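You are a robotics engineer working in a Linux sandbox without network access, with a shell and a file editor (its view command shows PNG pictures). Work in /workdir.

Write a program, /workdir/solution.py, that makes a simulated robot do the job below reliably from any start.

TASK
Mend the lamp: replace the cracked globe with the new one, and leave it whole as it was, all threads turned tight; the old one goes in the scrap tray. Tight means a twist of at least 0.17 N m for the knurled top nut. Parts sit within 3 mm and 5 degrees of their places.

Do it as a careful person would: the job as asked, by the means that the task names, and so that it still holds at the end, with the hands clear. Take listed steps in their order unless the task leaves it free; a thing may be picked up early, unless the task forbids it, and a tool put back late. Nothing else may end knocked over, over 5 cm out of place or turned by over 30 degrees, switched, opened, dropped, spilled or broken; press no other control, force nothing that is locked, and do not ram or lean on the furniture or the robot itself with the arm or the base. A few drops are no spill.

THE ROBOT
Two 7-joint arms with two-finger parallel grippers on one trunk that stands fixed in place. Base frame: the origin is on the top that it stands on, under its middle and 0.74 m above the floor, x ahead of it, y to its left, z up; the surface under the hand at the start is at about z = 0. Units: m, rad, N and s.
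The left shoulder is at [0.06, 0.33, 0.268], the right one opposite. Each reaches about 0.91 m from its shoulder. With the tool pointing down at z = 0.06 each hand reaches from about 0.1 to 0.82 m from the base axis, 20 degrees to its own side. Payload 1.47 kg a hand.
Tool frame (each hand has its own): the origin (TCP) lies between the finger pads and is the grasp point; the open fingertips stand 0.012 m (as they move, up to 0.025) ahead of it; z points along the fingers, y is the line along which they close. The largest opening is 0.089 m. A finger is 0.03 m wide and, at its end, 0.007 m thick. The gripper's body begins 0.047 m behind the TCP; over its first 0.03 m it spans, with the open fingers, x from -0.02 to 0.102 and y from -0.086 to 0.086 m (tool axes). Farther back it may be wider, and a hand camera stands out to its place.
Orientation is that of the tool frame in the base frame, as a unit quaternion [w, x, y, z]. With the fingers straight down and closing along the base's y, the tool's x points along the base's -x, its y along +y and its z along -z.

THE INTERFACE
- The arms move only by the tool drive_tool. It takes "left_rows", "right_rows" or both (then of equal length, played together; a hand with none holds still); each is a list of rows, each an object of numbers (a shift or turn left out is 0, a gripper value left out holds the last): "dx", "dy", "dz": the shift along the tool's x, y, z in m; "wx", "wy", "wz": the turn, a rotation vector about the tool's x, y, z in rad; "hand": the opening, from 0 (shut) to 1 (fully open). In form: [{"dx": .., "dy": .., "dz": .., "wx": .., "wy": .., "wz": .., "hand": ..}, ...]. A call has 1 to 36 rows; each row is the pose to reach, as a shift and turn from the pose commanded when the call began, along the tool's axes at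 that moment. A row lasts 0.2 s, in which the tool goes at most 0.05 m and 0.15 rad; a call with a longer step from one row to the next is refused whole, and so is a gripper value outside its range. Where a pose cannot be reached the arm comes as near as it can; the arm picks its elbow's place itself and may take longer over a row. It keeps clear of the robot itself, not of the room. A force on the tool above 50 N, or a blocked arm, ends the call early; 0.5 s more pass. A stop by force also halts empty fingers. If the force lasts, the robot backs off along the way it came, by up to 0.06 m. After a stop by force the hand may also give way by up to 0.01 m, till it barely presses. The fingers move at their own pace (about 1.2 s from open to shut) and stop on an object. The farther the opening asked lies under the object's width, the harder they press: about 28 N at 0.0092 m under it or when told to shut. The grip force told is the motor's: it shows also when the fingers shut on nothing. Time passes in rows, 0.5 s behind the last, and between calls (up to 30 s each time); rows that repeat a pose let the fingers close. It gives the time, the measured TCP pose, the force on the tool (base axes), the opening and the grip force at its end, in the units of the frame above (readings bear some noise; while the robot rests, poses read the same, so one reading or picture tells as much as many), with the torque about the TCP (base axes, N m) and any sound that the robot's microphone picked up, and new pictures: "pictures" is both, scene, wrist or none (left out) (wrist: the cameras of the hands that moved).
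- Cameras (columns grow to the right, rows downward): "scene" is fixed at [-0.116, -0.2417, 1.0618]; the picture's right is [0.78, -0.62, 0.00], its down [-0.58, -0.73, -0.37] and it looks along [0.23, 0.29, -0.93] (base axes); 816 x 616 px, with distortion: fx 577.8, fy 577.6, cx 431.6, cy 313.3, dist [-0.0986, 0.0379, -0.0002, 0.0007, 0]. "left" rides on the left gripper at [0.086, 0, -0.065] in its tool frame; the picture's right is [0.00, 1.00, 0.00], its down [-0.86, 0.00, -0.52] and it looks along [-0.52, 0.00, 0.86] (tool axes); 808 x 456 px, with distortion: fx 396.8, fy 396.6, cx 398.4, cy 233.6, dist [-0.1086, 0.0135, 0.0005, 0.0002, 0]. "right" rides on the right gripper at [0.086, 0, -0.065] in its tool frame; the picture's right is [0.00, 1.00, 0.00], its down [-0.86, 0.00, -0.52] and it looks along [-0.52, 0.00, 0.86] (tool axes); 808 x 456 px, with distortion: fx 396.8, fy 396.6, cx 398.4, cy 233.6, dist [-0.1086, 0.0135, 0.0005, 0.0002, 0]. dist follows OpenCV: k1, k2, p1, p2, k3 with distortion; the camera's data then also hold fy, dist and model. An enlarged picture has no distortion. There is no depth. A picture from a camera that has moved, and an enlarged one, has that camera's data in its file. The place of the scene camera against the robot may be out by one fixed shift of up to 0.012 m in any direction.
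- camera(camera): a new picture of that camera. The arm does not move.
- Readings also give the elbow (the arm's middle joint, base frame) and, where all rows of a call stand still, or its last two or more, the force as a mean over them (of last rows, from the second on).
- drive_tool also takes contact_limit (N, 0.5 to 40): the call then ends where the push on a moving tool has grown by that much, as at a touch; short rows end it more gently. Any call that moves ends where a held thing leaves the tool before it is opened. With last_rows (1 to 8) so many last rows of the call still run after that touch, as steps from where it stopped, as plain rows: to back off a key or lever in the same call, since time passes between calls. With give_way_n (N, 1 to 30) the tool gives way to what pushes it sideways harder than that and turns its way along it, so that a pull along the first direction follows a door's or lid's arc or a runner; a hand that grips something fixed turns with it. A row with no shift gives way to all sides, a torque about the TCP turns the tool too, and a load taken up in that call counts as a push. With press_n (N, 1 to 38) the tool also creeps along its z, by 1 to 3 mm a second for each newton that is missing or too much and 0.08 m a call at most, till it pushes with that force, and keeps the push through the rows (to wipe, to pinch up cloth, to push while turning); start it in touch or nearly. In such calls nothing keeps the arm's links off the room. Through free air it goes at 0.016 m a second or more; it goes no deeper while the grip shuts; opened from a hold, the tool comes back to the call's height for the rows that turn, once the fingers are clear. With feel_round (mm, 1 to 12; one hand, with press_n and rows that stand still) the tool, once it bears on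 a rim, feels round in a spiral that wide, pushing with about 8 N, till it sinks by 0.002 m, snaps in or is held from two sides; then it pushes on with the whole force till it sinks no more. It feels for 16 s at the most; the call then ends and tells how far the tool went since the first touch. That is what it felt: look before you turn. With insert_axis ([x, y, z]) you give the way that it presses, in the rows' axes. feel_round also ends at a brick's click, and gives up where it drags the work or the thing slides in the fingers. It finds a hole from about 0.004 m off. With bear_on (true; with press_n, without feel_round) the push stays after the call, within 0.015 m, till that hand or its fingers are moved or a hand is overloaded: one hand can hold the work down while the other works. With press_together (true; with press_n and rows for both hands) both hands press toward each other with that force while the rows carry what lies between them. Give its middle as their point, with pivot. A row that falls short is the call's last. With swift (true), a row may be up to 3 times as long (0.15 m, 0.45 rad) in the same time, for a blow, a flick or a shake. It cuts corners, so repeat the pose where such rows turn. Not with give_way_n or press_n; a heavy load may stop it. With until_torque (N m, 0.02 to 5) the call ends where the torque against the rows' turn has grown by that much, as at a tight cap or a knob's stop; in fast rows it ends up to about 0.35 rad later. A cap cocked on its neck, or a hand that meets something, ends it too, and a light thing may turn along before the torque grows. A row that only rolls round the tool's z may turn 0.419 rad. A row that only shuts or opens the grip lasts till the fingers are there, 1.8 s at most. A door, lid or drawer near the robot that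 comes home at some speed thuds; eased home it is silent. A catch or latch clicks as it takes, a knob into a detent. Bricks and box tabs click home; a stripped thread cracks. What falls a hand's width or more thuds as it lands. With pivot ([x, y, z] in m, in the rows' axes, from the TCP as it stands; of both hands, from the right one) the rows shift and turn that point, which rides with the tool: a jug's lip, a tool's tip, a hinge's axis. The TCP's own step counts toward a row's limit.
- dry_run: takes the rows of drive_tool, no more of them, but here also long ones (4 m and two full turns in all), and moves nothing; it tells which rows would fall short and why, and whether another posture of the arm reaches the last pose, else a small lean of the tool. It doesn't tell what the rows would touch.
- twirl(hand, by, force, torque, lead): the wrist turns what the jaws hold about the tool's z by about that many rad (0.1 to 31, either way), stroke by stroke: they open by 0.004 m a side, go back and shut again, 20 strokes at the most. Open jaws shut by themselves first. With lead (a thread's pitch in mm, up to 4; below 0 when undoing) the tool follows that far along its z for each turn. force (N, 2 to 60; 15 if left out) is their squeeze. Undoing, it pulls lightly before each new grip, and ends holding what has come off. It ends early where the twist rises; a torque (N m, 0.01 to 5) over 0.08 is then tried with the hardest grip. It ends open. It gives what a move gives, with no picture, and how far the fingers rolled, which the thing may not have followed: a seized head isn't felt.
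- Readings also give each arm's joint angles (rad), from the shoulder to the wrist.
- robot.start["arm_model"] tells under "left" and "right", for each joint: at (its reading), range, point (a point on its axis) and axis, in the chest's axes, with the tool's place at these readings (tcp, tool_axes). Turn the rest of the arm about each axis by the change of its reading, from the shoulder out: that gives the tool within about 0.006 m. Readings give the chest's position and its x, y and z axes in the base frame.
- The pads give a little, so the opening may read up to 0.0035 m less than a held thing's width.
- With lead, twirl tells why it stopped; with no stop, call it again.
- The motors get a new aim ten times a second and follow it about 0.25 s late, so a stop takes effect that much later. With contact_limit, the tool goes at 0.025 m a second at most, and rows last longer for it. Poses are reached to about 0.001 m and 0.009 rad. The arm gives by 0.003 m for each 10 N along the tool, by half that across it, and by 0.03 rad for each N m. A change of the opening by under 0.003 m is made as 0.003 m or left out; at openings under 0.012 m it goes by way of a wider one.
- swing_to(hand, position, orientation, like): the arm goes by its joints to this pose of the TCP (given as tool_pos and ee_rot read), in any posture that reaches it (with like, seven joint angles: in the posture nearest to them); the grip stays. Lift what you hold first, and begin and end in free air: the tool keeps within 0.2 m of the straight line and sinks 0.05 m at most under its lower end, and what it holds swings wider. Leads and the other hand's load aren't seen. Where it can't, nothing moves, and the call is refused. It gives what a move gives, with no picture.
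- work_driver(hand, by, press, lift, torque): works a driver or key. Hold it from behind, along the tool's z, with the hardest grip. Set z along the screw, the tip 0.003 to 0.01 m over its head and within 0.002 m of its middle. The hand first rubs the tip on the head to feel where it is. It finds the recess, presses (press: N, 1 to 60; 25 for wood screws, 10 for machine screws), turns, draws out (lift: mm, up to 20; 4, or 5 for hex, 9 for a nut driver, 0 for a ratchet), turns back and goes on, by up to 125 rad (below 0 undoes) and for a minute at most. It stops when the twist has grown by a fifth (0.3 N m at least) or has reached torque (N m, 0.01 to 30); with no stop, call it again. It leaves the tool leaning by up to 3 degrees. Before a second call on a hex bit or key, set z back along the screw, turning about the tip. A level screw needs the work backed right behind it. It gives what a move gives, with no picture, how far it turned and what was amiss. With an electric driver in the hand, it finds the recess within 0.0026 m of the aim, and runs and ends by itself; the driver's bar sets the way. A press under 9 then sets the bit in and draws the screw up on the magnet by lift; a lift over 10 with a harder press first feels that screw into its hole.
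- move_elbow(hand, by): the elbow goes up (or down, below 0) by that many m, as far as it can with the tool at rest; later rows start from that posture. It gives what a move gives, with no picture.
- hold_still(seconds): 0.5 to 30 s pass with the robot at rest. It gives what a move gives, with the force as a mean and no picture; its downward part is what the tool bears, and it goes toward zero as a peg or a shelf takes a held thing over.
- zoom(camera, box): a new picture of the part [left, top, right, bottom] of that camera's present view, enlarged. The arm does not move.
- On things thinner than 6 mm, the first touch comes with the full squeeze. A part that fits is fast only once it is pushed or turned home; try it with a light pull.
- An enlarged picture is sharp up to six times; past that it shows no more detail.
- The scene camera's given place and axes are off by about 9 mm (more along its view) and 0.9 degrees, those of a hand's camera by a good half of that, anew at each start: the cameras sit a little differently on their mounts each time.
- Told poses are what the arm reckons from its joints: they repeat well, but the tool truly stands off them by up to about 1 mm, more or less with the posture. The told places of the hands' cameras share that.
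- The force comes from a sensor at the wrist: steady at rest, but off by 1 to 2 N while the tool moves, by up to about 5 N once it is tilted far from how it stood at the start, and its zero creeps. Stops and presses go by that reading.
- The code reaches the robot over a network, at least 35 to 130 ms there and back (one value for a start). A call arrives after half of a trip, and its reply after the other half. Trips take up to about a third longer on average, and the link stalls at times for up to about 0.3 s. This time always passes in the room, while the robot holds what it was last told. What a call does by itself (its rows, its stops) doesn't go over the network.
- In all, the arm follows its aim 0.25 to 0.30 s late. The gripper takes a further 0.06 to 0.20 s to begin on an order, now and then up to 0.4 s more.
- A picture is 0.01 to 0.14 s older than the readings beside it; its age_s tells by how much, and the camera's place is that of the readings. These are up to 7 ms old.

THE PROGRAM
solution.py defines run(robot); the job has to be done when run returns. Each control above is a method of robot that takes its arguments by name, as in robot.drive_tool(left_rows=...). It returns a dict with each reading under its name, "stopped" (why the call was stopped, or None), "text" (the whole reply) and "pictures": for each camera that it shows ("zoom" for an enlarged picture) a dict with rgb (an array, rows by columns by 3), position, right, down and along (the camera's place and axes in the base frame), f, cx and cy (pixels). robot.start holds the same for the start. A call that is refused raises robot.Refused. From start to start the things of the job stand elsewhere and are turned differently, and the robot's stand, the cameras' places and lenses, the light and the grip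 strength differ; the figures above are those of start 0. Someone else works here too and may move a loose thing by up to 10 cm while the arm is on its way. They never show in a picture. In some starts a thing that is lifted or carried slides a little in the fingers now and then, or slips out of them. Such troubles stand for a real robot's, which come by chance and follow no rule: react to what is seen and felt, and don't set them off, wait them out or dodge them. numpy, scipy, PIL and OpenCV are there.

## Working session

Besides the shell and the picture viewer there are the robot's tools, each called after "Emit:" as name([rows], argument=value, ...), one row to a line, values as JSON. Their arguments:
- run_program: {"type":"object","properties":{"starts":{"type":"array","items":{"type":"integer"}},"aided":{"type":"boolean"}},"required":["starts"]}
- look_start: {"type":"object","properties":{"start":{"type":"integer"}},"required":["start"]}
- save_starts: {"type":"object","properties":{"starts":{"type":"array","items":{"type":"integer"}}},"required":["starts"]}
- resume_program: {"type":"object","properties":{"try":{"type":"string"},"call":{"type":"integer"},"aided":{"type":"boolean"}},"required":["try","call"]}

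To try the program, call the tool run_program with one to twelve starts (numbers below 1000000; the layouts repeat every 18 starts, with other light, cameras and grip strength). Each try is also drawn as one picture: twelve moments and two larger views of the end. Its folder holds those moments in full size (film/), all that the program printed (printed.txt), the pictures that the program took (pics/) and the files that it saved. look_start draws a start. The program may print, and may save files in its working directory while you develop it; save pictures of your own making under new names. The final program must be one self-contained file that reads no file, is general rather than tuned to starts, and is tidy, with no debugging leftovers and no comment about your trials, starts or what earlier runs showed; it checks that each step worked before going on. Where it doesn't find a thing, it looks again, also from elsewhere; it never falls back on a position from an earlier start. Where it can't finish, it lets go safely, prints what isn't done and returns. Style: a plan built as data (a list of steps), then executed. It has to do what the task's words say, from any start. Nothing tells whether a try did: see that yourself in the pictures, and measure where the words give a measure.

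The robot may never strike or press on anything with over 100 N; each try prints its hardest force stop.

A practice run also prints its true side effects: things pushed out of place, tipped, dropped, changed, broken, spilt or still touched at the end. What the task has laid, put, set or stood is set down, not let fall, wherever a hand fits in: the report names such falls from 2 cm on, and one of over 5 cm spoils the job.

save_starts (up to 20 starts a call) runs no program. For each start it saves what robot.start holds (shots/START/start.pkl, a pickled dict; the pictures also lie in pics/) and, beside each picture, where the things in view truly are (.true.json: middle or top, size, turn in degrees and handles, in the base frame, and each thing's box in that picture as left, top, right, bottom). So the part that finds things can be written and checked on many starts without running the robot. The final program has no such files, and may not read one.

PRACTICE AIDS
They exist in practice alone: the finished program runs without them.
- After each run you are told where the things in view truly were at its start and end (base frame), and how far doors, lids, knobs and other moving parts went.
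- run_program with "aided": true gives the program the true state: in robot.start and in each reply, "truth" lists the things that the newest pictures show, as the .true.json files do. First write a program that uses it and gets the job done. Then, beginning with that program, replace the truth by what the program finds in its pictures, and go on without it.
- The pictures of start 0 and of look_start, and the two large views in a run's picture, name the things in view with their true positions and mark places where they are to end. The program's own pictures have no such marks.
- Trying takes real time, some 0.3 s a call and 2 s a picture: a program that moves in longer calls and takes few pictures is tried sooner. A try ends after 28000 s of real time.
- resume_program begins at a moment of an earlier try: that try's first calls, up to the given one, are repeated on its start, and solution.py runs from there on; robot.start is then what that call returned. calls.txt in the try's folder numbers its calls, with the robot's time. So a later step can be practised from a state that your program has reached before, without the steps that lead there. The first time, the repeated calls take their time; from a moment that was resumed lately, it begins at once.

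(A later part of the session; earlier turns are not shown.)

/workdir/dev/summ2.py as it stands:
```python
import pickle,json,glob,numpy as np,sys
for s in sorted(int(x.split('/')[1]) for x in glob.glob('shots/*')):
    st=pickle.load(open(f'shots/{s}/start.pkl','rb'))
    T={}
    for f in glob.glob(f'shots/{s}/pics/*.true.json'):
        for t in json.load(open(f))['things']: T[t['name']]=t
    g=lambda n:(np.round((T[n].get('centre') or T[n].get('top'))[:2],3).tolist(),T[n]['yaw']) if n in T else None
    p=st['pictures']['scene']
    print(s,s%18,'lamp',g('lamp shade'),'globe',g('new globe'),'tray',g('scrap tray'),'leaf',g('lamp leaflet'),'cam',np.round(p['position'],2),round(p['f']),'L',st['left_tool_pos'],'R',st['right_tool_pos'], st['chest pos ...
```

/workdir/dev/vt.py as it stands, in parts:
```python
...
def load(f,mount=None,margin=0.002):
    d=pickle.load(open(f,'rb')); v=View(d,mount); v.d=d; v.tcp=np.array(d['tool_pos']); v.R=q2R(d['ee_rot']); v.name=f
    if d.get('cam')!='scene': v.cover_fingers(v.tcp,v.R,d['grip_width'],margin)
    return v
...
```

```bash
cd /workdir && cat src/e_chain.py dev/vt.py dev/t2.py; python3 dev/summ2.py
```

```text
# ---------------------------------------------------------------- the arm's build

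def balls(a, b, radius):
    """Balls (x, y, z, radius) that fill a capsule."""
    count = int(np.ceil(np.linalg.norm(np.subtract(b, a)) / max(0.9 * radius, 0.012))) + 1
    return np.c_[np.linspace(a, b, count), np.full(count, radius)]


# Capsules of the right arm with all joints at zero, from its base: (link, end, end, radius). The left is its mirror.
LINKS = [(0, (0, 0, .03), (0, 0, .16), .057), (1, (0, 0, .21), (0, 0, .268), .052),
         (2, (0, .078, .268), (0, .078, .38), .05), (2, (0, .03, .385), (0, 0, .45), .05),
         (3, (.015, 0, .5), (.052, 0, .56), .048), (4, (.052, -.058, .56), (-.025, -.058, .645), .045),
         (4, (-.025, 0, .65), (-.025, 0, .77), .043), (5, (-.025, -.03, .8), (-.025, -.06, .84), .035),
         (5, (-.025, -.055, .87), (-.025, -.055, .905), .038), (6, (-.025, 0, .903), (-.06, 0, .903), .044),
         (6, (-.101, 0, .89), (-.101, 0, .99), .043)]
# The gripper's body, knuckles, side box and camera, in the tool frame.
GRIPPER = np.vstack([balls((0, -.022, -.115), (0, .022, -.115), .036), balls((0, -.028, -.08), (0, .028, -.08), .03),
                     balls((0, -.066, -.06), (0, .066, -.06), .021), balls((-.04, 0, -.12), (-.04, 0, -.095), .023),
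                     balls((.055, 0, -.087), (.088, 0, -.072), .019)])
MAST = np.vstack([balls((0, 0, .02), (0, 0, .06), .047), balls((.04, 0, .1), (-.08, 0, .1), .032),
                  balls((0, 0, .13), (-.115, 0, .55), .024), balls((-.12, 0, .58), (-.16, 0, .78), .035),
                  balls((-.14, -.03, .85), (-.14, .03, .85), .06)])


def finger_balls(width):
    tip = fingertip(width)
    return np.array([(x, side * (width / 2 + out), tip - back, radius) for side in (-1, 1) for x in (-0.008, 0.008)
                     for out, back, radius in ((0.004, 0.008, 0.008), (0.007, 0.024, 0.01), (0.012, 0.043, 0.014))])


def facing(yaw, lean=0.0):
    """Tool axes with the fingers down and the camera's side toward the yaw; lean tips the fingers that way."""
    c, s = np.cos(yaw), np.sin(yaw)
    return np.array([[c, s, 0], [s, -c, 0], [0, 0, -1.0]]) @ turned([0, lean, 0])


class Chain:
    """One arm's kinematics, for many postures at a time."""

    def __init__(self, start, side):
        model = start['arm_model'][side]
        chest, origin = np.array(start['chest axes'], float).T, np.array(start['chest position'], float)
        self.at, self.limits = np.array(model['at'], float), np.array(model['range'], float).T
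        self.points, self.axes = np.array(model['point']) @ chest.T + origin, unit(np.array(model['axis']) @ chest.T)
        self.tcp, self.tool = chest @ model['tcp'] + origin, chest @ np.array(model['tool_axes']).T
        self.base, self.sense = self.points[0] * [1, 1, 0], np.sign(self.axes[0, 2])
        self.skews = np.cross(np.eye(3), self.axes[:, None])
        turns, shifts = self.frames(np.zeros((1, 7)))
        parts = [(link, balls(a, b, radius)) for link, a, b, radius in LINKS]
        self.link = np.concatenate([[link] * len(part) for link, part in parts])
        self.balls = np.vstack([part for _, part in parts])
        placed = self.balls[:, :3] * [1, self.sense, 1] + self.base - shifts[0, self.link]
        self.balls[:, :3] = np.einsum('bji,bj->bi', turns[0, self.link], placed)

    def frames(self, q):
        """Turn and shift of each link from where it stood in the model."""
        angle = (q - self.at)[..., None, None]
        own = np.eye(3) + np.sin(angle) * self.skews + (1 - np.cos(angle)) * (self.skews @ self.skews)
        turns, shifts = [np.tile(np.eye(3), (len(q), 1, 1))], [np.zeros((len(q), 3))]
        for i, point in enumerate(self.points):
            turns.append(turns[-1] @ own[:, i])
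            shifts.append(shifts[-1] + (turns[-2] - turns[-1]) @ point)
        return np.stack(turns, 1), np.stack(shifts, 1)

    def pose(self, q):
        turns, shifts = self.frames(q)
        return turns[:, 7] @ self.tcp + shifts[:, 7], turns[:, 7] @ self.tool

    def bulk(self, q, extra):
        """Centres and radii of the balls of the arm, the gripper and the extra ones (tool frame), and their links."""
        turns, shifts = self.frames(q)
        hand = np.vstack([GRIPPER, extra])
        points = np.vstack([self.balls[:, :3], self.tcp + hand[:, :3] @ self.tool.T])
        link = np.r_[self.link, [7] * len(hand)]
        return np.einsum('nbij,bj->nbi', turns[:, link], points) + shifts[:, link], np.r_[self.balls[:, 3], hand[:, 3]], link

    def solve(self, q, position, axes, rounds=8, any_roll=False):
        """Moves the postures to a tool pose by the least joint motion; returns them and which have got there."""
        q = np.array(q, float)
        for _ in range(rounds + 1):
            turns, shifts = self.frames(q)
            tcp, tool = turns[:, 7] @ self.tcp + shifts[:, 7], turns[:, 7] @ self.tool
            spins = np.einsum('njab,jb->nja', turns[:, :7], self.axes)
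            arms = tcp[:, None] - np.einsum('njab,jb->nja', turns[:, :7], self.points) - shifts[:, :7]
            if any_roll:
                twist = np.cross(tool[..., 2], axes[..., 2])
            else:
                twist = Rotation.from_matrix(axes @ tool.transpose(0, 2, 1)).as_rotvec()
            miss = np.c_[position - tcp, 0.3 * twist]
            jacobian = np.concatenate([np.cross(spins, arms), 0.3 * spins], 2)
            step = (jacobian @ np.linalg.solve(jacobian.transpose(0, 2, 1) @ jacobian + 1e-4 * np.eye(6), miss[..., None]))[..., 0]
            q = np.clip(q + step / np.maximum(1, abs(step).max(1, keepdims=True) / 0.5), *self.limits)
        return q, (np.linalg.norm(miss, axis=1) < 5e-4) & (np.sum(tool[..., 2] * axes[..., 2], -1) > 0.9)

import sys,pickle,glob,time
import numpy as np, cv2
exec(''.join(open(f).read() for f in sorted(glob.glob('/workdir/src/[a-e]_*.py'))))
np.set_printoptions(precision=4,suppress=True,linewidth=160)
def q2R(q): return Rotation.from_quat([q[1],q[2],q[3],q[0]]).as_matrix()
def load(f,mount=None,margin=0.002):
    d=pickle.load(open(f,'rb')); v=View(d,mount); v.d=d; v.tcp=np.array(d['tool_pos']); v.R=q2R(d['ee_rot']); v.name=f
    if d.get('cam')!='scene': v.cover_fingers(v.tcp,v.R,d['grip_width'],margin)
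    return v
def draw(v,bodies,others=(),S=2,box=None):
    im=cv2.resize(np.clip(v.rgb,0,255).astype(np.uint8)[:,:,::-1],None,fx=S,fy=S,interpolation=cv2.INTER_CUBIC)
    cv2.drawContours(im,cv2.findContours(cv2.resize(v.clear,None,fx=S,fy=S,interpolation=0),cv2.RETR_LIST,1)[0],-1,(255,128,0),1)
    for b in bodies:
        p,n,o,w=edge_offsets(v,b,list(others),1.5)
        for u,oo,ww in zip(v.pixels(p),o,w):
            cv2.circle(im,tuple(np.round(((u+.5)*S-.5)*8).astype(int)),8,(0,255,0) if abs(oo)<0.7 and ww>.3 else (0,0,255),-1,shift=3)
    return im if box is None else im[box[1]*S:box[3]*S,box[0]*S:box[2]*S]
def sheet(ims,cols,out='/workdir/dev/m.png'):
    H=max(i.shape[0] for i in ims); W=max(i.shape[1] for i in ims); S=np.zeros(((len(ims)+cols-1)//cols*H,cols*W,3),np.uint8)
    for k,i in enumerate(ims): S[k//cols*H:k//cols*H+i.shape[0],k%cols*W:k%cols*W+i.shape[1]]=i
    cv2.imwrite(out,S)
LAMP=[(TANK,0),(GALLERY,.063),(OLD_GLOBE,.094),(SHADE,.157),(COWL,.2),(NUT,.214)]
import json
def start_views(s):
    st=pickle.load(open(f'/workdir/shots/{s}/start.pkl','rb')); T={}
    for f in glob.glob(f'/workdir/shots/{s}/pics/*.true.json'):
        for t in json.load(open(f))['things']: T[t['name']]=np.array(t.get('centre') or t.get('top'))
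    V=[]
    for cam in ('scene','left','right'):
        v=View(st['pictures'][cam]); v.name=f'{s} {cam}'
        for side in ('left','right'):
            c,r,l=Chain(st,side).bulk(np.array([st[side+'_joint angles']]),finger_balls(.089))
            if side==cam: v.cover_fingers(np.array(st[side+'_tool_pos']),q2R(st[side+'_ee_rot']),.089,.014); k=l<5; v.cover_balls(c[0][k],r[k]+.004)
            else: v.cover_balls(c[0],r+.004)
        v.cover_balls(MAST[:,:3],MAST[:,3]); V.append(v)
    return st,V,T
exec(open('/workdir/dev/vt.py').read())
for s in map(int,sys.argv[1:]):
    st,V,T=start_views(s); c=[.3,0,0]; out='%2d'%s
    for name,bodies in (('lamp shade',[Body(LAMP,c)]),('new globe',[Body([(NEW_GLOBE,0)],c)]),('scrap tray',[Tray(c,y) for y in np.arange(4)*np.pi/4])):
        t=time.time(); r=search(V,bodies,0.75); d=[np.linalg.norm(b.foot[:2]-T[name][:2]) for _,b in r]
        good=[(x[0],dd) for x,dd in zip(r,d) if dd<.05]; bad=[x for x,dd in zip(r,d) if dd>=.05]
        out+=' | %s %s false %s %.1fs'%(name[:5],'%.2f %2.0fmm'%(good[0][0],good[0][1]*1e3) if good else '---- ----','%.2f %s'%(bad[0][0],np.round(bad[0][1].foot[:2],2)) if bad else '-',time.time()-t)
    print(out,flush=True)
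0 0 lamp ([0.13, -0.05], -90.0) globe ([0.056, -0.193], -172.0) tray ([0.231, 0.236], -117.0) leaf ([0.466, 0.205], -90.0) cam [-0.12 -0.24  1.06] 578 L [0.3797, 0.0944, 0.4656] R [0.3008, -0.2511, 0.4672] [0.0001, -0.0001, 0.2679]
1 1 lamp ([0.438, -0.198], 135.0) globe ([0.28, -0.021], 173.0) tray ([0.656, -0.302], 162.0) leaf None cam [ 0.68 -0.07  1.11] 648 L [0.3915, 0.0091, 0.4174] R [0.281, -0.2721, 0.478] [-0.0, -0.0001, 0.268]
2 2 lamp ([0.438, -0.198], 135.0) globe ([0.407, 0.001], 32.0) tray ([0.587, -0.428], 137.0) leaf ([0.31, -0.516], 133.0) cam [ 0.77 -0.18  1.07] 734 L [0.3916, 0.0121, 0.4132] R [0.3744, -0.3962, 0.3906] [0.0, 0.0001, 0.2677]
3 3 lamp ([0.13, -0.05], -90.0) globe ([0.225, -0.158], 179.0) tray ([0.138, 0.143], -70.0) leaf ([0.394, 0.146], -89.0) cam [-0.25 -0.45  0.79] 775 L [0.3194, 0.0202, 0.4701] R [0.3267, -0.2164, 0.4347] [-0.0, 0.0001, 0.2679]
4 4 lamp ([0.438, -0.198], 135.0) globe ([0.287, 0.029], 143.0) tray ([0.642, -0.438], 106.0) leaf ([0.521, -0.655], 129.0) cam [ 1.18 -0.44  0.96] 663 L [0.318, -0.0302, 0.4917] R [0.4486, -0.4462, 0.4101] [-0.0001, 0.0001, 0.2678]
5 5 lamp ([0.13, -0.15], -90.0) globe ([-0.003, -0.195], -37.0) tray ([0.242, 0.165], -79.0) leaf ([0.511, -0.009], -89.0) cam [-0.37 -0.01  1.42] 775 L [0.319, -0.0214, 0.4541] R [0.3733, -0.4123, 0.4089] [0.0001, -0.0002, 0.268]
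6 6 lamp ([0.438, -0.198], 135.0) globe ([0.258, -0.01], 177.0) tray ([0.633, -0.312], 119.0) leaf None cam [ 0.75 -0.11  1.11] 649 L [0.3917, 0.0015, 0.3868] R [0.2973, -0.2551, 0.4783] [0.0001, -0.0001, 0.2678]
7 7 lamp ([0.438, -0.198], 135.0) globe ([0.49, -0.061], -92.0) tray ([0.543, -0.365], 123.0) leaf ([0.421, -0.597], 130.0) cam [0.9  0.15 1.4 ] 775 L [0.3193, -0.0275, 0.4802] R [0.3962, -0.4857, 0.4044] [-0.0002, -0.0, 0.2678]
8 8 lamp ([0.438, -0.198], 135.0) globe ([0.271, 0.008], -117.0) tray ([0.618, -0.294], 158.0) leaf None cam [ 0.69 -0.06  1.15] 737 L [0.3919, 0.0132, 0.4486] R [0.2794, -0.2752, 0.4241] [-0.0, -0.0, 0.2681]
9 9 lamp ([0.42, 0.3], 90.0) globe ([0.391, 0.502], 16.0) tray ([0.47, 0.04], 128.0) leaf ([0.218, 0.022], 96.0) cam [0.71 0.87 0.76] 703 L [0.3966, 0.5094, 0.4303] R [0.3164, 0.0518, 0.3893] [0.0, -0.0002, 0.268]
10 10 lamp ([0.13, -0.05], -90.0) globe ([0.122, -0.193], 177.0) tray ([0.182, 0.153], -117.0) leaf ([0.423, 0.227], -84.0) cam [-0.1  -0.    1.08] 667 L [0.3188, 0.0303, 0.4729] R [0.3194, -0.2271, 0.4775] [0.0001, -0.0, 0.2681]
11 11 lamp ([0.438, -0.198], 135.0) globe ([0.37, -0.006], 31.0) tray ([0.589, -0.302], 159.0) leaf None cam [ 0.92 -0.22  1.08] 653 L [0.3201, 0.0098, 0.474] R [0.2674, -0.2851, 0.478] [0.0001, 0.0001, 0.2681]
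12 12 lamp ([0.07, 0.15], 90.0) globe ([0.187, 0.182], 122.0) tray ([0.157, -0.071], 107.0) leaf None cam [ 0.58 -0.39  0.78] 738 L [0.337, 0.4134, 0.3941] R [0.3188, 0.0329, 0.407] [0.0, -0.0001, 0.2681]
13 13 lamp ([0.22, -0.3], 90.0) globe ([0.203, -0.129], 165.0) tray ([0.195, -0.609], 100.0) leaf None cam [ 0.48 -0.64  1.08] 713 L [0.3853, -0.0698, 0.3622] R [0.3199, -0.3344, 0.4148] [0.0, 0.0001, 0.2679]
14 14 lamp ([0.438, -0.198], 135.0) globe ([0.287, -0.064], 159.0) tray ([0.646, -0.448], 150.0) leaf None cam [0.58 0.7  1.04] 775 L [0.3915, -0.0038, 0.4249] R [0.2591, -0.2932, 0.4621] [0.0001, 0.0, 0.2679]
15 15 lamp ([0.438, -0.198], 135.0) globe ([0.263, 0.012], 42.0) tray ([0.609, -0.369], 149.0) leaf None cam [ 0.78 -0.18  1.09] 648 L [0.3908, 0.0257, 0.4292] R [0.2896, -0.2649, 0.4888] [-0.0001, -0.0, 0.2678]
16 16 lamp ([0.13, -0.05], -90.0) globe ([0.058, -0.205], 71.0) tray ([0.216, 0.253], -111.0) leaf ([0.489, 0.176], -96.0) cam [-0.14 -0.04  1.1 ] 638 L [0.3184, 0.0332, 0.4683] R [0.2968, -0.2549, 0.4682] [0.0, 0.0001, 0.2679]
17 17 lamp ([0.13, -0.05], -90.0) globe ([0.205, -0.212], 126.0) tray ([0.244, 0.215], -79.0) leaf ([0.446, 0.115], -93.0) cam [-0.08 -0.05  1.06] 603 L [0.3819, 0.0887, 0.4586] R [0.3162, -0.2325, 0.4459] [-0.0002, 0.0001, 0.268]
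18 0 lamp ([0.13, -0.05], -90.0) globe ([0.056, -0.193], -172.0) tray ([0.231, 0.236], -117.0) leaf ([0.466, 0.205], -90.0) cam [-0.11 -0.14  1.09] 574 L [0.3187, 0.0318, 0.4037] R [0.3191, -0.2266, 0.4488] [0.0001, -0.0001, 0.268]
19 1 lamp ([0.438, -0.198], 135.0) globe ([0.28, -0.021], 173.0) tray ([0.656, -0.302], 162.0) leaf ([0.44, -0.611], 152.0) cam [ 0.83 -0.09  1.07] 673 L [0.3912, -0.017, 0.4207] R [0.3334, -0.3215, 0.393] [-0.0, -0.0001, 0.2679]
20 2 lamp ([0.438, -0.198], 135.0) globe ([0.407, 0.001], 32.0) tray ([0.587, -0.428], 137.0) leaf ([0.31, -0.516], 133.0) cam [ 0.72 -0.01  1.06] 656 L [0.3201, -0.003, 0.4623] R [0.2853, -0.2682, 0.442] [-0.0001, -0.0, 0.2681]
21 3 lamp ([0.13, -0.05], -90.0) globe ([0.225, -0.158], 179.0) tray ([0.138, 0.143], -70.0) leaf ([0.394, 0.146], -89.0) cam [-0.13 -0.35  0.89] 714 L [0.4624, 0.0208, 0.3822] R [0.3024, -0.2493, 0.4732] [-0.0001, 0.0001, 0.2679]
22 4 lamp ([0.438, -0.198], 135.0) globe ([0.287, 0.029], 143.0) tray ([0.642, -0.438], 106.0) leaf ([0.521, -0.655], 129.0) cam [ 0.8  -0.03  1.15] 720 L [0.3911, -0.0218, 0.3936] R [0.3791, -0.4228, 0.3893] [0.0001, -0.0, 0.2682]
23 5 lamp ([0.13, -0.15], -90.0) globe ([-0.003, -0.195], -37.0) tray ([0.242, 0.165], -79.0) leaf ([0.511, -0.009], -89.0) cam [-0.13 -0.07  1.14] 632 L [0.3153, -0.0588, 0.3985] R [0.2927, -0.4491, 0.4397] [-0.0, 0.0001, 0.268]
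24 6 lamp ([0.438, -0.198], 135.0) globe ([0.258, -0.01], 177.0) tray ([0.633, -0.312], 119.0) leaf ([0.393, -0.564], 137.0) cam [ 0.71 -0.11  1.11] 693 L [0.3901, -0.0287, 0.4036] R [0.4246, -0.5011, 0.4542] [0.0001, 0.0, 0.2679]
25 7 lamp ([0.438, -0.198], 135.0) globe ([0.49, -0.061], -92.0) tray ([0.543, -0.365], 123.0) leaf ([0.421, -0.597], 130.0) cam [ 0.73 -0.09  1.14] 614 L [0.3204, -0.0015, 0.4697] R [0.381, -0.4114, 0.4478] [-0.0, 0.0, 0.268]
26 8 lamp ([0.438, -0.198], 135.0) globe ([0.271, 0.008], -117.0) tray ([0.618, -0.294], 158.0) leaf None cam [ 0.69 -0.06  1.15] 722 L [0.3191, -0.0268, 0.4849] R [0.2778, -0.2763, 0.4543] [-0.0001, -0.0001, 0.268]
27 9 lamp ([0.42, 0.3], 90.0) globe ([0.391, 0.502], 16.0) tray ([0.47, 0.04], 128.0) leaf ([0.218, 0.022], 96.0) cam [0.73 0.3  1.07] 775 L [0.4104, 0.4715, 0.4424] R [0.3842, 0.0769, 0.3625] [-0.0001, 0.0001, 0.2681]
28 10 lamp ([0.13, -0.05], -90.0) globe ([0.122, -0.193], 177.0) tray ([0.182, 0.153], -117.0) leaf ([0.423, 0.227], -84.0) cam [-0.14 -0.1   1.06] 624 L [0.3885, 0.0511, 0.4362] R [0.3409, -0.3129, 0.4006] [-0.0002, 0.0, 0.268]
29 11 lamp ([0.438, -0.198], 135.0) globe ([0.37, -0.006], 31.0) tray ([0.589, -0.302], 159.0) leaf ([0.481, -0.566], 118.0) cam [0.7  0.7  1.04] 775 L [0.3905, 0.0236, 0.4368] R [0.3938, -0.4644, 0.4784] [-0.0002, 0.0001, 0.2681]
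30 12 lamp ([0.07, 0.15], 90.0) globe ([0.187, 0.182], 122.0) tray ([0.157, -0.071], 107.0) leaf None cam [0.37 0.32 1.1 ] 775 L [0.3769, 0.5335, 0.3933] R [0.3194, 0.0199, 0.4628] [0.0, -0.0, 0.2681]
31 13 lamp ([0.22, -0.3], 90.0) globe ([0.203, -0.129], 165.0) tray ([0.195, -0.609], 100.0) leaf None cam [ 0.94 -1.17  0.96] 775 L [0.3162, -0.0521, 0.4118] R [0.3369, -0.3661, 0.4008] [0.0, -0.0001, 0.2681]
32 14 lamp ([0.438, -0.198], 135.0) globe ([0.287, -0.064], 159.0) tray ([0.646, -0.448], 150.0) leaf ([0.406, -0.637], 130.0) cam [0.55 0.47 0.76] 771 L [0.3184, -0.0372, 0.4613] R [0.3395, -0.4147, 0.424] [-0.0, -0.0, 0.2679]
33 15 lamp ([0.438, -0.198], 135.0) globe ([0.263, 0.012], 42.0) tray ([0.609, -0.369], 149.0) leaf None cam [ 0.61 -0.13  1.13] 658 L [0.3192, 0.025, 0.3949] R [0.2779, -0.276, 0.4824] [0.0, 0.0, 0.2679]
34 16 lamp ([0.13, -0.05], -90.0) globe ([0.058, -0.205], 71.0) tray ([0.216, 0.253], -111.0) leaf ([0.489, 0.176], -96.0) cam [-0.13 -0.09  1.11] 634 L [0.3182, 0.0351, 0.4699] R [0.3618, -0.2883, 0.3914] [-0.0001, -0.0001, 0.268]
35 17 lamp ([0.13, -0.05], -90.0) globe ([0.205, -0.212], 126.0) tray ([0.244, 0.215], -79.0) leaf ([0.446, 0.115], -93.0) cam [-0.16 -0.06  1.05] 713 L [0.3181, 0.0392, 0.396] R [0.3308, -0.2097, 0.4452] [-0.0001, -0.0002, 0.2679]
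```

```bash
cd /workdir && cat dev/xl.py dev/ex6.py dev/ex7.py dev/ex8.py; cat start0/pics/000_right.json; ls runs/010_start2 | head -50; cat shots/2/pics/*scene.true.json | head -100
```

```text
import numpy as np, pickle, time
from scipy.spatial.transform import Rotation as Rot
def q2R(q): return Rot.from_quat([q[1],q[2],q[3],q[0]]).as_matrix()
def R2q(R):
    x,y,z,w=Rot.from_matrix(R).as_quat(); return [float(w),float(x),float(y),float(z)]
def down(yaw,tilt=0.0):
    """camera side (tool x) points along yaw"""
    c,s=np.cos(yaw),np.sin(yaw)
    R=np.array([[c,s,0],[s,-c,0],[0,0,-1.0]])
    return R@Rot.from_rotvec([0,tilt,0]).as_matrix()
class Arm:
    def __init__(s,robot,side,log):
        s.r=robot; s.side=side; s.last=robot.start; s.sync(robot.start); s.log=log; s.n=0
    def sync(s,rep):
        s.p=np.array(rep[s.side+'_tool_pos'],float); s.R=q2R(rep[s.side+'_ee_rot'])
    def show(s,tag,rep):
        sd=s.side; s.last=rep
        R=q2R(rep[sd+'_ee_rot'])
        print(f"[{tag}] t={rep['time']} p={rep[sd+'_tool_pos']} dp={np.round((np.array(rep[sd+'_tool_pos'])-s.p)*1e3,1)} dR={np.round(Rot.from_matrix(R@s.R.T).as_rotvec(),4)} F={rep[sd+'_ft_force']} T={rep[sd+'_ft_torque']} w={rep[sd+'_grip_width']} g={rep[sd+'_gripper_force']} q={rep[sd+'_joint angles']} stop={rep['stopped']}")
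        extra=[l for l in rep['text'].split('\n') if not l.startswith(('left_','right_','chest','time','pictures'))]
        if extra: print('    >>',extra)
    def rows(s,p,R,step=0.04,turn=0.12,hand=None,tail=0):
        d=s.R.T@(np.array(p)-s.p); w=Rot.from_matrix(s.R.T@R).as_rotvec()
        n=int(max(1,np.ceil(np.linalg.norm(d)/step),np.ceil(np.linalg.norm(w)/turn)))
        out=[]
        for k in list(range(1,n+1))+[n]*tail:
            a=k/n
            row=dict(zip(['dx','dy','dz','wx','wy','wz'],map(float,np.r_[d*a,w*a])))
            if hand is not None: row['hand']=hand
            out.append(row)
        return out
    def move(s,p,R=None,tag='move',step=0.04,turn=0.12,hand=None,tail=0,**kw):
        R=s.R if R is None else R
        rep=s.r.drive_tool(**{s.side+'_rows':s.rows(p,R,step,turn,hand,tail)},**kw)
        s.p=np.array(p,float); s.R=R
        s.show(tag,rep)
        if rep['stopped'] or 'press_n' in kw or 'give_way_n' in kw: s.sync(rep)
        return rep
    def grip(s,hand,tag='grip'):
        rep=s.r.drive_tool(**{s.side+'_rows':[{'hand':hand}]}); s.show(tag,rep); return rep
    def snap(s,tag,cam=None,box=None):
        cam=cam or s.side
        rep=s.r.camera(camera=cam) if box is None else s.r.zoom(camera=cam,box=box)
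        pic=list(rep['pictures'].values())[0]
        d=dict(pic); d['tag']=tag; d['cam']=cam; d['box']=box
        for k in ['tool_pos','ee_rot','grip_width','joint angles']: d[k]=rep.get(s.side+'_'+k, s.last[s.side+'_'+k])
        d['truth']=rep.get('truth')
        pickle.dump(d,open(f'snap_{s.side}_{s.n:02d}_{tag}.pkl','wb')); s.n+=1
        return d
def tr(rep,names=None):
    for t in rep.get('truth') or []:
        if names is None or any(n in t['name'] for n in names): print('      T',t['name'],t.get('centre',t.get('top')),t.get('yaw'),t.get('tilt'),t.get('foot_top_z'),{k:v for k,v in t.items() if k not in('name','centre','top','yaw','tilt','foot_top_z','size','box')})
class Kin:
    def __init__(s,start,side):
        m=start['arm_model'][side]
        C=np.array(start['chest axes'],float).T; c=np.array(start['chest position'],float)
        s.at=np.array(m['at']); s.lim=np.array(m['range'])
        s.pt=np.array(m['point'])@C.T+c; s.ax=np.array(m['axis'])@C.T; s.ax/=np.linalg.norm(s.ax,axis=1)[:,None]
        s.tcp=C@np.array(m['tcp'])+c; s.R0=C@np.array(m['tool_axes']).T
        s.base=s.pt[0]
    def fk(s,q):
        R=np.eye(3); t=np.zeros(3); P=[];A=[]
        for i in range(7):
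            P.append(R@s.pt[i]+t); A.append(R@s.ax[i])
            Ri=Rot.from_rotvec(s.ax[i]*(q[i]-s.at[i])).as_matrix()
            t=t+R@(s.pt[i]-Ri@s.pt[i]); R=R@Ri
        return R@s.tcp+t,R@s.R0,np.array(P),np.array(A)
    def ik(s,p,R,q3=0.0):
        az=np.arctan2(p[1]-s.base[1],p[0]-s.base[0]); sg=s.ax[0][2]
        q=np.array([sg*az,-0.3,q3,2.0,0,1.3,0.0])
        _,R1,_,A=s.fk(q)
        q[6]=np.sign(A[6][2])*((np.arctan2(R[1,0],R[0,0])-np.arctan2(R1[1,0],R1[0,0])+np.pi)%(2*np.pi)-np.pi)
        idx=[0,1,3,4,5,6]
        for it in range(60):
            p1,R1,P,A=s.fk(q)
            e=np.r_[p-p1,0.3*Rot.from_matrix(R@R1.T).as_rotvec()]
            if np.linalg.norm(e)<1e-5: break
            J=np.vstack([np.cross(A,p1-P).T,0.3*A.T])[:,idx]
            dq=np.linalg.solve(J.T@J+1e-5*np.eye(6),J.T@e)
            q[idx]+=dq*min(1,0.4/np.abs(dq).max())
        return q,np.linalg.norm(e)
def proj(pic,X):
    X=np.asarray(X,float)-pic['position']
    z=X@pic['along']; x=X@pic['right']/z; y=X@pic['down']/z
    if 'dist' in pic:
        k1,k2,p1,p2,k3=pic['dist']; r2=x*x+y*y; f=1+r2*(k1+r2*(k2+r2*k3))
        x,y=x*f+2*p1*x*y+p2*(r2+2*x*x),y*f+p1*(r2+2*y*y)+2*p2*x*y
    return np.stack([pic['cx']+pic['f']*x,pic['cy']+pic.get('fy',pic['f'])*y],-1)
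def swing(a,k,p,R,q3=0.0,tag='swing',like=None):
    q=k.ik(np.array(p),R,q3)[0] if like is None else like
    rep=a.r.swing_to(hand=a.side,position=[float(x) for x in p],orientation=R2q(R),like=[float(x) for x in q])
    a.p=np.array(p,float); a.R=R; print('   like',np.round(q,3)); a.show(tag,rep); return rep
def T(rep,n):
    for t in rep.get('truth') or []:
        if n in t['name'] and 'centre' in t: return t
def run(robot):
    a=Arm(robot,'right',[]); k=Kin(robot.start,'right')
    L=np.array([0.4383,-0.198,0]); Y=np.radians(19)
    def brief(tag,rep,names=('nut','tank')):
        print(tag,rep['time'],rep['right_tool_pos'],rep['right_ee_rot'],rep['right_ft_force'],rep['right_ft_torque'],rep['right_grip_width'],[(n,t['centre'],t['yaw'],t['tilt']) for n in names for t in [T(rep,n)] if t],rep['stopped'])
    a.show=lambda tag,rep: brief(tag,rep,a.names); a.names=('nut','tank')
    b=Arm(robot,'left',[]); swing(b,Kin(robot.start,'left'),[0.46,0.36,0.45],down(np.radians(160)))
    a.snap('x')
    rep=robot.drive_tool(right_rows=[{}]*3+[{'wz':-0.05*i} for i in range(1,13)],press_n=8); brief('break',rep)
    rep=robot.hold_still(seconds=0.5); brief('rest',rep)
    a.sync(rep); yaw=-0.7; total=0.6; z=0.2408
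    for s in range(12):
        by=2.0-yaw; n=int(np.ceil(by/0.3))
        rep=robot.drive_tool(right_rows=[{}]+[{'wz':-by*i/n} for i in range(1,n+1)],press_n=5); total+=by; brief('stroke %.1f'%total,rep)
        z=0.2408+total/6283
        if total>33:
            rep=robot.drive_tool(right_rows=[{'dz':-0.001*i} for i in range(1,8)],contact_limit=4); brief('pull',rep)
            if not rep['stopped']: break
            a.sync(rep); a.move(np.r_[a.p[:2],z],tag='back')
        rep=robot.drive_tool(right_rows=[{'hand':0.38}]); brief('  open',rep); a.sync(rep)
        yaw=-2.0
        robot.drive_tool(right_rows=[{'wz':0.4*i} for i in range(1,11)]); rep=robot.hold_still(seconds=0.5); a.sync(rep)
        a.move(L+[0,0,z],down(Y+yaw),'  re')
        rep=robot.drive_tool(right_rows=[{'hand':0}]); brief('  shut',rep)
    a.sync(rep)
    a.move(a.p+[0,0,0.02],tag='lift',step=0.01)
    a.move(L+[0,0,0.28],down(Y))
    def shots(tag):
        a.snap(tag); a.snap(tag+'_z',box=[200,180,560,456])
    shots('nut_held')
    spots={'nut':np.array([0.34,-0.05,0]),'cowl':np.array([0.52,-0.07,0]),'shade':np.array([0.27,0.05,0])}
    def rep_pos(): return np.array(robot.hold_still(seconds=0.5)['right_tool_pos'])
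    def put(n,zt,op,high):
        P=spots[n]
        a.move(P+[0,0,high]); assert np.linalg.norm(a.p-rep_pos())<0.004; a.move(P+[0,0,zt+0.012])
        rep=a.move(P+[0,0,zt-0.004],step=0.002,contact_limit=3,tag='touch')
        a.grip(op); a.move(a.p+[0,0,0.03]); shots(n+'_table1'); a.move(P+[0,0,zt+0.09]); shots(n+'_table2'); a.move(P+[0,0,high])
    put('nut',0.0265,0.5,0.28)
    for n,z,zb,op,high in [('cowl',0.2235,0.200,0.8,0.29),('shade',0.2095,0.157,0.72,0.31)]:
        a.names=(n,'tank')
        a.move(L+[0,0,high],hand=op); shots(n+'_on'); a.move(L+[0,0,z+0.02]); a.move(L+[0,0,z],step=0.01); a.grip(0.0); shots(n+'_grip')
        a.move(L+[0,0,high],step=0.012,tag='lift'); shots(n+'_held')
        put(n,z-zb,op,high)
    a.names=('cracked','tank')
    a.move(L+[0,0,0.31],hand=1.0); shots('globe_on'); a.move(L+[0,0,0.23]); shots('globe_on2'); a.move(L+[0,0,0.182],step=0.01); a.grip(0.0); shots('globe_grip')
    a.move(L+[0,0,0.33],step=0.012,tag='lift'); shots('globe_held')
    spots['old']=np.array([0.587,-0.428,0.004])
    put('old',0.088,1.0,0.33)
    a.move(L+[0,0,0.33]); shots('bare'); a.move(L+[0,0,0.24]); shots('bare2'); a.move(L+[0,0,0.33])
    a.move(L+[0.15,0,0.22],down(Y,0.9)); shots('bare_side'); a.move(L+[0.05,0,0.35],down(Y))
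    a.snap('scene',cam='scene')
def T(rep,n):
    for t in rep.get('truth') or []:
        if n in t['name'] and 'centre' in t: return t
def run(robot):
    a=Arm(robot,'right',[]); k=Kin(robot.start,'right') if 'arm_model' in robot.start else None
    L=np.array([0.4385,-0.198,0]); Y=np.radians(19)
    def brief(tag,rep):
        if tag!='move': print(tag,rep['time'],rep['right_tool_pos'],rep['right_ft_force'],rep['right_ft_torque'],rep['right_grip_width'],[(n,t['centre'],t['yaw'],t['tilt']) for n in a.names for t in [T(rep,n)] if t],(rep['stopped'] or '')[:30])
    a.show=brief; a.names=('tank',)
    def shots(tag):
        a.snap(tag); a.snap(tag+'_z',box=[200,60,560,400])
    a.move(L+[0.15,0,0.30],down(Y,0)); a.move(L+[0.15,0,0.20],down(Y,-0.75)); shots('bare_side'); a.move(L+[0.15,0,0.30],down(Y,0))
    a.move(L+[0,0,0.34],down(Y))
    for n,P,zt,zb,op,high,first in [('new',[0.407,0.001,0],0.088,0.094,1.0,0.33,0.02),('shade',[0.2696,0.0494,0],0.0527,0.157,0.72,0.31,0.06),('cowl',[0.5202,-0.07,0],0.0241,0.2,0.8,0.29,0.028),('nut',[0.3402,-0.0507,0],0.027,0.2205,0.5,0.28,0.007)]:
        P=np.array(P); a.names=(n,'tank')
        a.move(P+[0,0,high],down(Y),hand=op); a.move(P+[0,0,zt+0.05]); 
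        if n=='new': shots('new_table')
        a.move(P+[0,0,zt],step=0.02); a.grip(0.0)
        a.move(P+[0,0,high]); a.move(L+[0,0,high]); shots(n+'_held')
        seat=zt+zb
        for off in [0.003,0.002,0.001,0.0]:
            O=L+[off*0.6,off*0.8,0]
            a.move(O+[0,0,seat+first],step=0.02)
            if off==0.003: shots(n+'_near')
            rep=a.move(O+[0,0,seat-0.003],step=0.004,contact_limit=3,tag='%s off %.0f seat %.4f'%(n,off*1e3,seat))
            if rep['right_tool_pos'][2]<seat+0.0015: break
            a.move(np.r_[a.p[:2],seat+first],step=0.02)
        if n=='nut': break
        a.grip(op); a.move(L+[0,0,high],step=0.03,tag='up'); shots(n+'_placed')
    rep=robot.drive_tool(right_rows=[{}]*3+[{'wz':-0.3*i} for i in range(1,8)],press_n=4); brief('back',rep)
    rep=robot.drive_tool(right_rows=[{}]+[{'wz':0.3*i} for i in range(1,15)],press_n=4,until_torque=0.08); brief('on',rep)
    rep=robot.drive_tool(right_rows=[{'dz':-0.001*i} for i in range(1,8)],contact_limit=6); brief('pull',rep)
def T(rep,n):
    for t in rep.get('truth') or []:
        if n in t['name'] and 'centre' in t: return t
def run(robot):
    a=Arm(robot,'right',[])
    L=np.array([0.4387,-0.198,0]); Y=np.radians(19)
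    def brief(tag,rep):
        if tag!='move': print(tag,rep['right_tool_pos'],rep['right_ft_force'],rep['right_ft_torque'],rep['right_grip_width'],[(t['centre'],t['yaw'],t['tilt']) for n in ('nut','tank') for t in [T(rep,n)] if t],(rep['stopped'] or '')[:30],[l for l in rep['text'].split('\n') if 'sound' in l or 'click' in l])
    a.show=brief
    a.snap('x')
    a.move(L+[0,0,0.255],down(Y),step=0.02)
    rep=a.move(L+[0,0,0.243],step=0.002,contact_limit=3,tag='down')
    def turn(n,step,**kw):
        for i in range(n):
            rep=robot.drive_tool(right_rows=[{'wz':step/2},{'wz':step}],**kw); brief('%s %s'%(step,kw),rep)
    turn(4,-0.2,press_n=4)
    turn(6,0.4,press_n=4)
    turn(8,-0.4,press_n=5)
    rep=robot.drive_tool(right_rows=[{'dz':-0.001*i} for i in range(1,8)],contact_limit=8); brief('pull',rep)
{"position": [0.2141, -0.2503, 0.5336], "right": [0.0001, 1.0, 0.0009], "down": [0.8561, -0.0006, 0.5168], "along": [0.5168, 0.0007, -0.8561], "f": 396.8, "cx": 398.4, "cy": 233.6, "fy": 396.6, "dist": [-0.1086, 0.0135, 0.0005, 0.0002, 0], "model": "radial", "age_s": 0.034}calls.txt
film
film.png
pics
printed.txt
snap_right_00_bare_side.pkl
snap_right_01_bare_side_z.pkl
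snap_right_02_new_table.pkl
snap_right_03_new_table_z.pkl
snap_right_04_new_held.pkl
snap_right_05_new_held_z.pkl
snap_right_06_new_near.pkl
snap_right_07_new_near_z.pkl
snap_right_08_new_placed.pkl
snap_right_09_new_placed_z.pkl
snap_right_10_shade_held.pkl
snap_right_11_shade_held_z.pkl
snap_right_12_shade_near.pkl
snap_right_13_shade_near_z.pkl
snap_right_14_shade_placed.pkl
snap_right_15_shade_placed_z.pkl
snap_right_16_cowl_held.pkl
snap_right_17_cowl_held_z.pkl
snap_right_18_cowl_near.pkl
snap_right_19_cowl_near_z.pkl
snap_right_20_cowl_placed.pkl
snap_right_21_cowl_placed_z.pkl
snap_right_22_nut_held.pkl
snap_right_23_nut_held_z.pkl
snap_right_24_nut_near.pkl
snap_right_25_nut_near_z.pkl
solution.py
{"time_s": 0.0, "things": [{"name": "new globe", "centre": [0.407, 0.001, 0.04], "size": [0.058, 0.058, 0.08], "yaw": 32.0, "tilt": 0, "foot_top_z": [0.0, 0.08], "box": [535, 227, 583, 283]}, {"name": "lamp shade", "centre": [0.438, -0.198, 0.179], "size": [0.118, 0.118, 0.043], "yaw": 135.0, "tilt": 0, "foot_top_z": [0.157, 0.2], "box": [376, 205, 467, 290]}, {"name": "vent cowl", "centre": [0.438, -0.198, 0.207], "size": [0.054, 0.051, 0.014], "yaw": 135.0, "tilt": 0, "foot_top_z": [0.2, 0.214], "box": [399, 213, 443, 256]}, {"name": "knurled top nut", "centre": [0.438, -0.198, 0.224], "size": [0.025, 0.025, 0.019], "yaw": 135.0, "tilt": 0, "foot_top_z": [0.214, 0.233], "box": [410, 218, 431, 240]}, {"name": "cracked globe", "centre": [0.438, -0.198, 0.134], "size": [0.058, 0.058, 0.08], "yaw": 135.0, "tilt": 0, "foot_top_z": [0.094, 0.174]}, {"name": "scrap tray", "top": [0.587, -0.428, 0.004], "size": [0.16, 0.12], "yaw": 137.0}, {"name": "lamp leaflet", "centre": [0.31, -0.516, 0.133], "size": [0.42, 0.193, 0.265], "yaw": 133.0, "tilt": 0, "foot_top_z": [0.0, 0.265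], "box": [1, -7, 364, 335]}, {"name": "lamp tank", "centre": [0.438, -0.198, 0.112], "size": [0.12, 0.12, 0.224], "yaw": 135.0, "tilt": 0, "foot_top_z": [0.0, 0.224], "box": [382, 266, 464, 321]}, {"name": "scrap tray", "centre": [0.587, -0.428, 0.02], "size": [0.17, 0.13, 0.04], "yaw": 137.0, "tilt": 0, "foot_top_z": [0.0, 0.04], "box": [187, 304, 335, 450]}]}
```

View /workdir/start0/pics/000_scene.png

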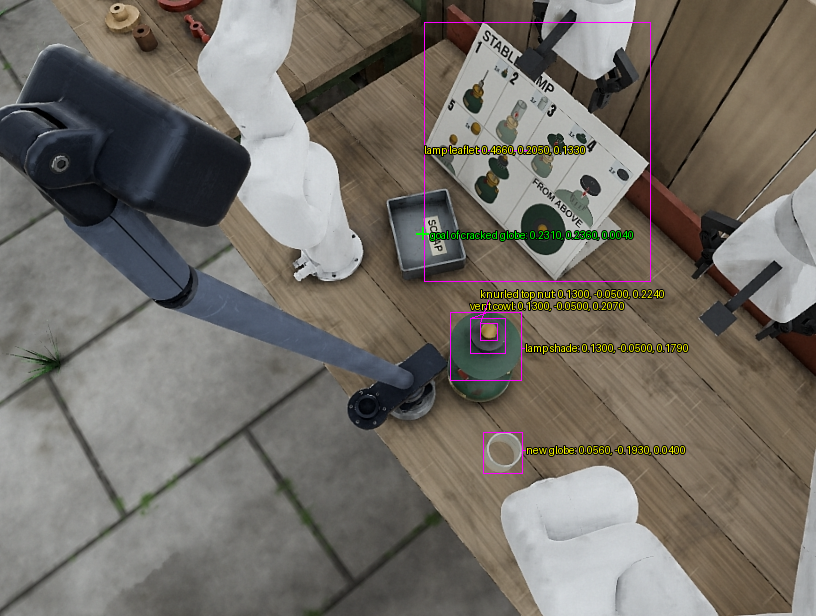

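```bash
cd /workdir && cut -c1-260 runs/010_start2/printed.txt | head -50; grep -n "q=" runs/00[678]_start2/printed.txt | cut -c1-330 | head -40; python3 -c "
import pickle
s=pickle.load(open('shots/2/start.pkl','rb')); print(s['arm_model']['right']['range']); print(s.keys())"
```

```text
grip 262.7 [0.4073, 0.0007, 0.0875] [-0.2, 0.5, -0.2] [-0.07, -0.03, -0.01] 0.0564 [('new', [0.407, 0.0, 0.04], 33.0, 0), ('tank', [0.439, -0.198, 0.112], 136.0, 0)] 
new off 3 seat 0.1820 271.1 [0.4401, -0.1959, 0.1819] [-0.4, -0.1, -0.3] [-0.1, -0.07, -0.01] 0.0564 [('new', [0.439, -0.197, 0.134], 33.0, 1), ('tank', [0.439, -0.198, 0.112], 136.0, 0)] stopped in row 6 (right hand):
grip 272.5 [0.4401, -0.196, 0.1819] [-0.6, 0.5, -0.8] [-0.07, -0.08, 0.0] 0.0888 [('new', [0.439, -0.197, 0.134], 33.0, 0), ('tank', [0.439, -0.198, 0.112], 136.0, 0)] 
up 274.3 [0.4387, -0.1983, 0.3302] [0.1, 0.5, -0.5] [-0.08, 0.02, 0.0] 0.0888 [('new', [0.439, -0.197, 0.134], 33.0, 0), ('tank', [0.439, -0.198, 0.112], 136.0, 0)] 
grip 281.8 [0.2698, 0.0495, 0.0531] [-0.4, 0.4, -0.3] [0.02, -0.11, 0.02] 0.0432 [('shade', [0.27, 0.05, 0.022], 134.0, 0), ('tank', [0.439, -0.198, 0.112], 136.0, 0)] 
shade off 3 seat 0.2097 290.3 [0.4406, -0.1958, 0.2371] [-1.5, -0.7, -0.5] [-0.12, 0.0, 0.0] 0.0432 [('shade', [0.441, -0.196, 0.205], 134.0, 0), ('tank', [0.439, -0.198, 0.112], 136.0, 0)] stopped in row 10 (right hand)
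shade off 2 seat 0.2097 294.9 [0.4398, -0.1961, 0.2361] [-0.9, -0.8, -0.7] [-0.08, -0.01, 0.0] 0.0432 [('shade', [0.44, -0.196, 0.204], 134.0, 0), ('tank', [0.439, -0.198, 0.112], 136.0, 0)] stopped in row 11 (right hand)
shade off 1 seat 0.2097 300.8 [0.4392, -0.197, 0.2102] [-0.6, 0.2, -0.1] [-0.06, -0.04, 0.01] 0.0432 [('shade', [0.439, -0.197, 0.179], 134.0, 0), ('tank', [0.439, -0.198, 0.112], 136.0, 0)] stopped in row 16 (right hand)
grip 302.2 [0.4392, -0.197, 0.2101] [-0.2, 0.5, -0.6] [-0.07, -0.02, 0.0] 0.0636 [('shade', [0.439, -0.197, 0.179], 134.0, 0), ('tank', [0.439, -0.198, 0.112], 136.0, 0)] 
up 303.6 [0.4385, -0.1988, 0.31] [-0.2, 0.5, -0.9] [-0.07, -0.02, 0.0] 0.0636 [('shade', [0.439, -0.197, 0.179], 134.0, 0), ('tank', [0.439, -0.198, 0.112], 136.0, 0)] 
grip 310.3 [0.5198, -0.0697, 0.0245] [-0.2, 0.4, -0.4] [-0.08, -0.02, 0.01] 0.0528 [('cowl', [0.52, -0.07, 0.007], 133.0, 0), ('tank', [0.439, -0.198, 0.112], 136.0, 0)] 
cowl off 3 seat 0.2241 316.5 [0.4401, -0.1958, 0.2474] [-1.0, 0.1, -0.1] [-0.11, -0.02, 0.0] 0.0528 [('cowl', [0.44, -0.196, 0.23], 133.0, 0), ('tank', [0.439, -0.198, 0.112], 136.0, 0)] stopped in row 3 (right hand):
cowl off 2 seat 0.2241 319.4 [0.4402, -0.1969, 0.247] [-0.3, 0.6, -0.9] [-0.09, -0.05, 0.0] 0.0528 [('cowl', [0.44, -0.197, 0.23], 133.0, 0), ('tank', [0.439, -0.198, 0.112], 136.0, 0)] stopped in row 4 (right hand):
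cowl off 1 seat 0.2241 323.5 [0.4387, -0.1966, 0.2244] [-0.5, 0.3, 0.1] [-0.08, -0.03, 0.01] 0.0528 [('cowl', [0.439, -0.197, 0.207], 133.0, 0), ('tank', [0.439, -0.198, 0.112], 136.0, 0)] stopped in row 8 (right hand):
grip 324.8 [0.4387, -0.1966, 0.2243] [-0.3, 0.7, -0.6] [-0.1, -0.04, 0.0] 0.0709 [('cowl', [0.439, -0.197, 0.207], 133.0, 0), ('tank', [0.439, -0.198, 0.112], 136.0, 0)] 
up 326.0 [0.4379, -0.1974, 0.2903] [-0.2, 0.6, -0.6] [-0.09, -0.03, 0.01] 0.0709 [('cowl', [0.439, -0.197, 0.207], 133.0, 0), ('tank', [0.439, -0.198, 0.112], 136.0, 0)] 
grip 332.4 [0.3408, -0.0506, 0.0262] [-0.7, 0.6, -0.4] [-0.08, -0.11, 0.01] 0.0231 [('nut', [0.34, -0.051, 0.01], 87.0, 0), ('tank', [0.439, -0.198, 0.112], 136.0, 0)] 
nut off 3 seat 0.2475 338.8 [0.4405, -0.1955, 0.2501] [-0.9, -0.6, -0.8] [-0.05, -0.05, 0.0] 0.0231 [('nut', [0.44, -0.196, 0.233], 87.0, 0), ('tank', [0.439, -0.198, 0.112], 136.0, 0)] stopped in row 3 (right hand):
nut off 2 seat 0.2475 341.9 [0.4406, -0.1966, 0.2495] [-0.6, 0.4, -0.7] [-0.06, -0.09, 0.0] 0.0231 [('nut', [0.44, -0.197, 0.233], 87.0, 0), ('tank', [0.439, -0.198, 0.112], 136.0, 0)] stopped in row 3 (right hand):
nut off 1 seat 0.2475 345.0 [0.4396, -0.1973, 0.2467] [1.9, 0.8, -0.8] [-0.07, -0.07, -0.01] 0.0231 [('nut', [0.439, -0.198, 0.23], 87.0, 0), ('tank', [0.439, -0.198, 0.112], 136.0, 0)] stopped in row 3 (right hand):
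back 347.6 [0.4381, -0.1971, 0.245] [-1.1, -0.5, 1.2] [-0.14, -0.02, -0.05] 0.0237 [('nut', [0.439, -0.198, 0.23], -156.0, 0), ('tank', [0.439, -0.198, 0.112], -109.0, 0)] 
on 351.3 [0.4386, -0.198, 0.2445] [-2.0, -2.5, 3.6] [-0.14, -0.02, 0.03] 0.0231 [('nut', [0.439, -0.197, 0.229], -36.0, 0), ('tank', [0.439, -0.198, 0.112], -109.0, 0)] 
pull 353.3 [0.4378, -0.1976, 0.2442] [-1.8, -0.8, -1.9] [-0.06, 0.03, 0.02] 0.0231 [('nut', [0.438, -0.197, 0.229], -35.0, 0), ('tank', [0.438, -0.197, 0.112], -109.0, 0)] stopped in row 7 (right hand):
runs/007_start2/printed.txt:3:[move] t=37.0 p=[0.439, -0.198, 0.2409] dp=[0.7 0.  0.1] dR=[-0.0011 -0.0059  0.0003] F=[1.2, -0.1, 7.1] T=[-0.1, -0.01, -0.04] w=0.0244 g=27.5 q=[0.201, -0.241, 0.126, 2.255, 0.031, 1.121, 0.677] stop=None
runs/007_start2/printed.txt:7:[re] t=45.5 p=[0.4377, -0.1989, 0.2396] dp=[-0.6 -0.9 -1.7] dR=[-0.002   0.006   0.0066] F=[-0.1, 0.5, -0.6] T=[-0.06, 0.0, 0.0] w=0.0328 g=0.0 q=[0.007, -0.246, 0.302, 2.251, 0.08, 1.134, 2.129] stop=None
runs/007_start2/printed.txt:12:[re] t=56.3 p=[0.4385, -0.1984, 0.2424] dp=[ 0.2 -0.4  0.4] dR=[-0.0056  0.0008  0.0082] F=[0.0, 0.3, -0.2] T=[-0.03, 0.01, 0.0] w=0.0328 g=0.1 q=[0.033, -0.244, 0.279, 2.244, 0.07, 1.136, 2.138] stop=None
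runs/007_start2/printed.txt:17:[re] t=66.9 p=[0.4382, -0.1979, 0.2426] dp=[-0.1  0.1 -0.1] dR=[-0.0012  0.0016  0.0038] F=[-0.1, 0.3, -0.6] T=[-0.04, -0.01, 0.0] w=0.0324 g=0.1 q=[-0.002, -0.25, 0.312, 2.246, 0.082, 1.136, 2.131] stop=None
runs/007_start2/printed.txt:22:[re] t=77.3 p=[0.4393, -0.1984, 0.2426] dp=[ 1.  -0.4 -0.8] dR=[ 0.0056 -0.0008 -0.0006] F=[-0.1, 0.3, -0.3] T=[-0.04, -0.01, 0.0] w=0.0331 g=0.0 q=[0.042, -0.248, 0.269, 2.248, 0.077, 1.131, 2.14] stop=None
runs/007_start2/printed.txt:27:[re] t=88.0 p=[0.4385, -0.1982, 0.2438] dp=[ 0.2 -0.2 -0.3] dR=[0.0032 0.0024 0.001 ] F=[0.0, 0.2, -0.4] T=[-0.03, -0.01, 0.0] w=0.0324 g=0.0 q=[0.002, -0.25, 0.305, 2.244, 0.087, 1.14, 2.129] stop=None
runs/007_start2/printed.txt:32:[re] t=98.4 p=[0.4387, -0.1986, 0.2448] dp=[ 0.4 -0.6  0. ] dR=[0.0016 0.0012 0.0066] F=[0.0, 0.5, -0.4] T=[-0.07, 0.0, 0.0] w=0.0328 g=0.1 q=[0.042, -0.248, 0.269, 2.243, 0.073, 1.141, 2.135] stop=None
runs/007_start2/printed.txt:37:[lift] t=105.7 p=[0.4385, -0.199, 0.2669] dp=[-0.2 -0.5  0.8] dR=[-0.0013  0.0025 -0.    ] F=[-0.2, 0.6, -10.1] T=[-0.07, -0.03, -0.01] w=0.0231 g=27.9 q=[0.494, -0.258, -0.143, 2.196, -0.042, 1.201, -2.168] stop=None
runs/007_start2/printed.txt:39:[move] t=110.9 p=[0.4374, -0.1985, 0.2795] dp=[-0.9 -0.5 -0.5] dR=[0.003  0.0066 0.002 ] F=[0.3, 0.3, -9.5] T=[-0.04, 0.01, 0.0] w=0.0231 g=27.6 q=[0.243, -0.26, 0.08, 2.159, 0.026, 1.246, -0.021] stop=None
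[[-3.05433, 3.05433], [-2.02458, 2.05949], [-3.05433, 3.05433], [-0.05236, 3.15905], [-3.05433, 3.05433], [-1.65806, 3.10669], [-3.05433, 3.05433]]
dict_keys(['stopped', 'text', 'time', 'left_tool_pos', 'left_ee_rot', 'left_ft_force', 'left_ft_torque', 'left_grip_width', 'left_gripper_force', 'left_joint angles', 'left_elbow', 'right_tool_pos', 'right_ee_rot', 'right_ft_force', 'right_ft_torque', 'right_grip_width', 'right_gripper_force', 'right_joint angles', 'right_elbow', 'chest position', 'chest axes', 'pictures', 'arm_model'])
```

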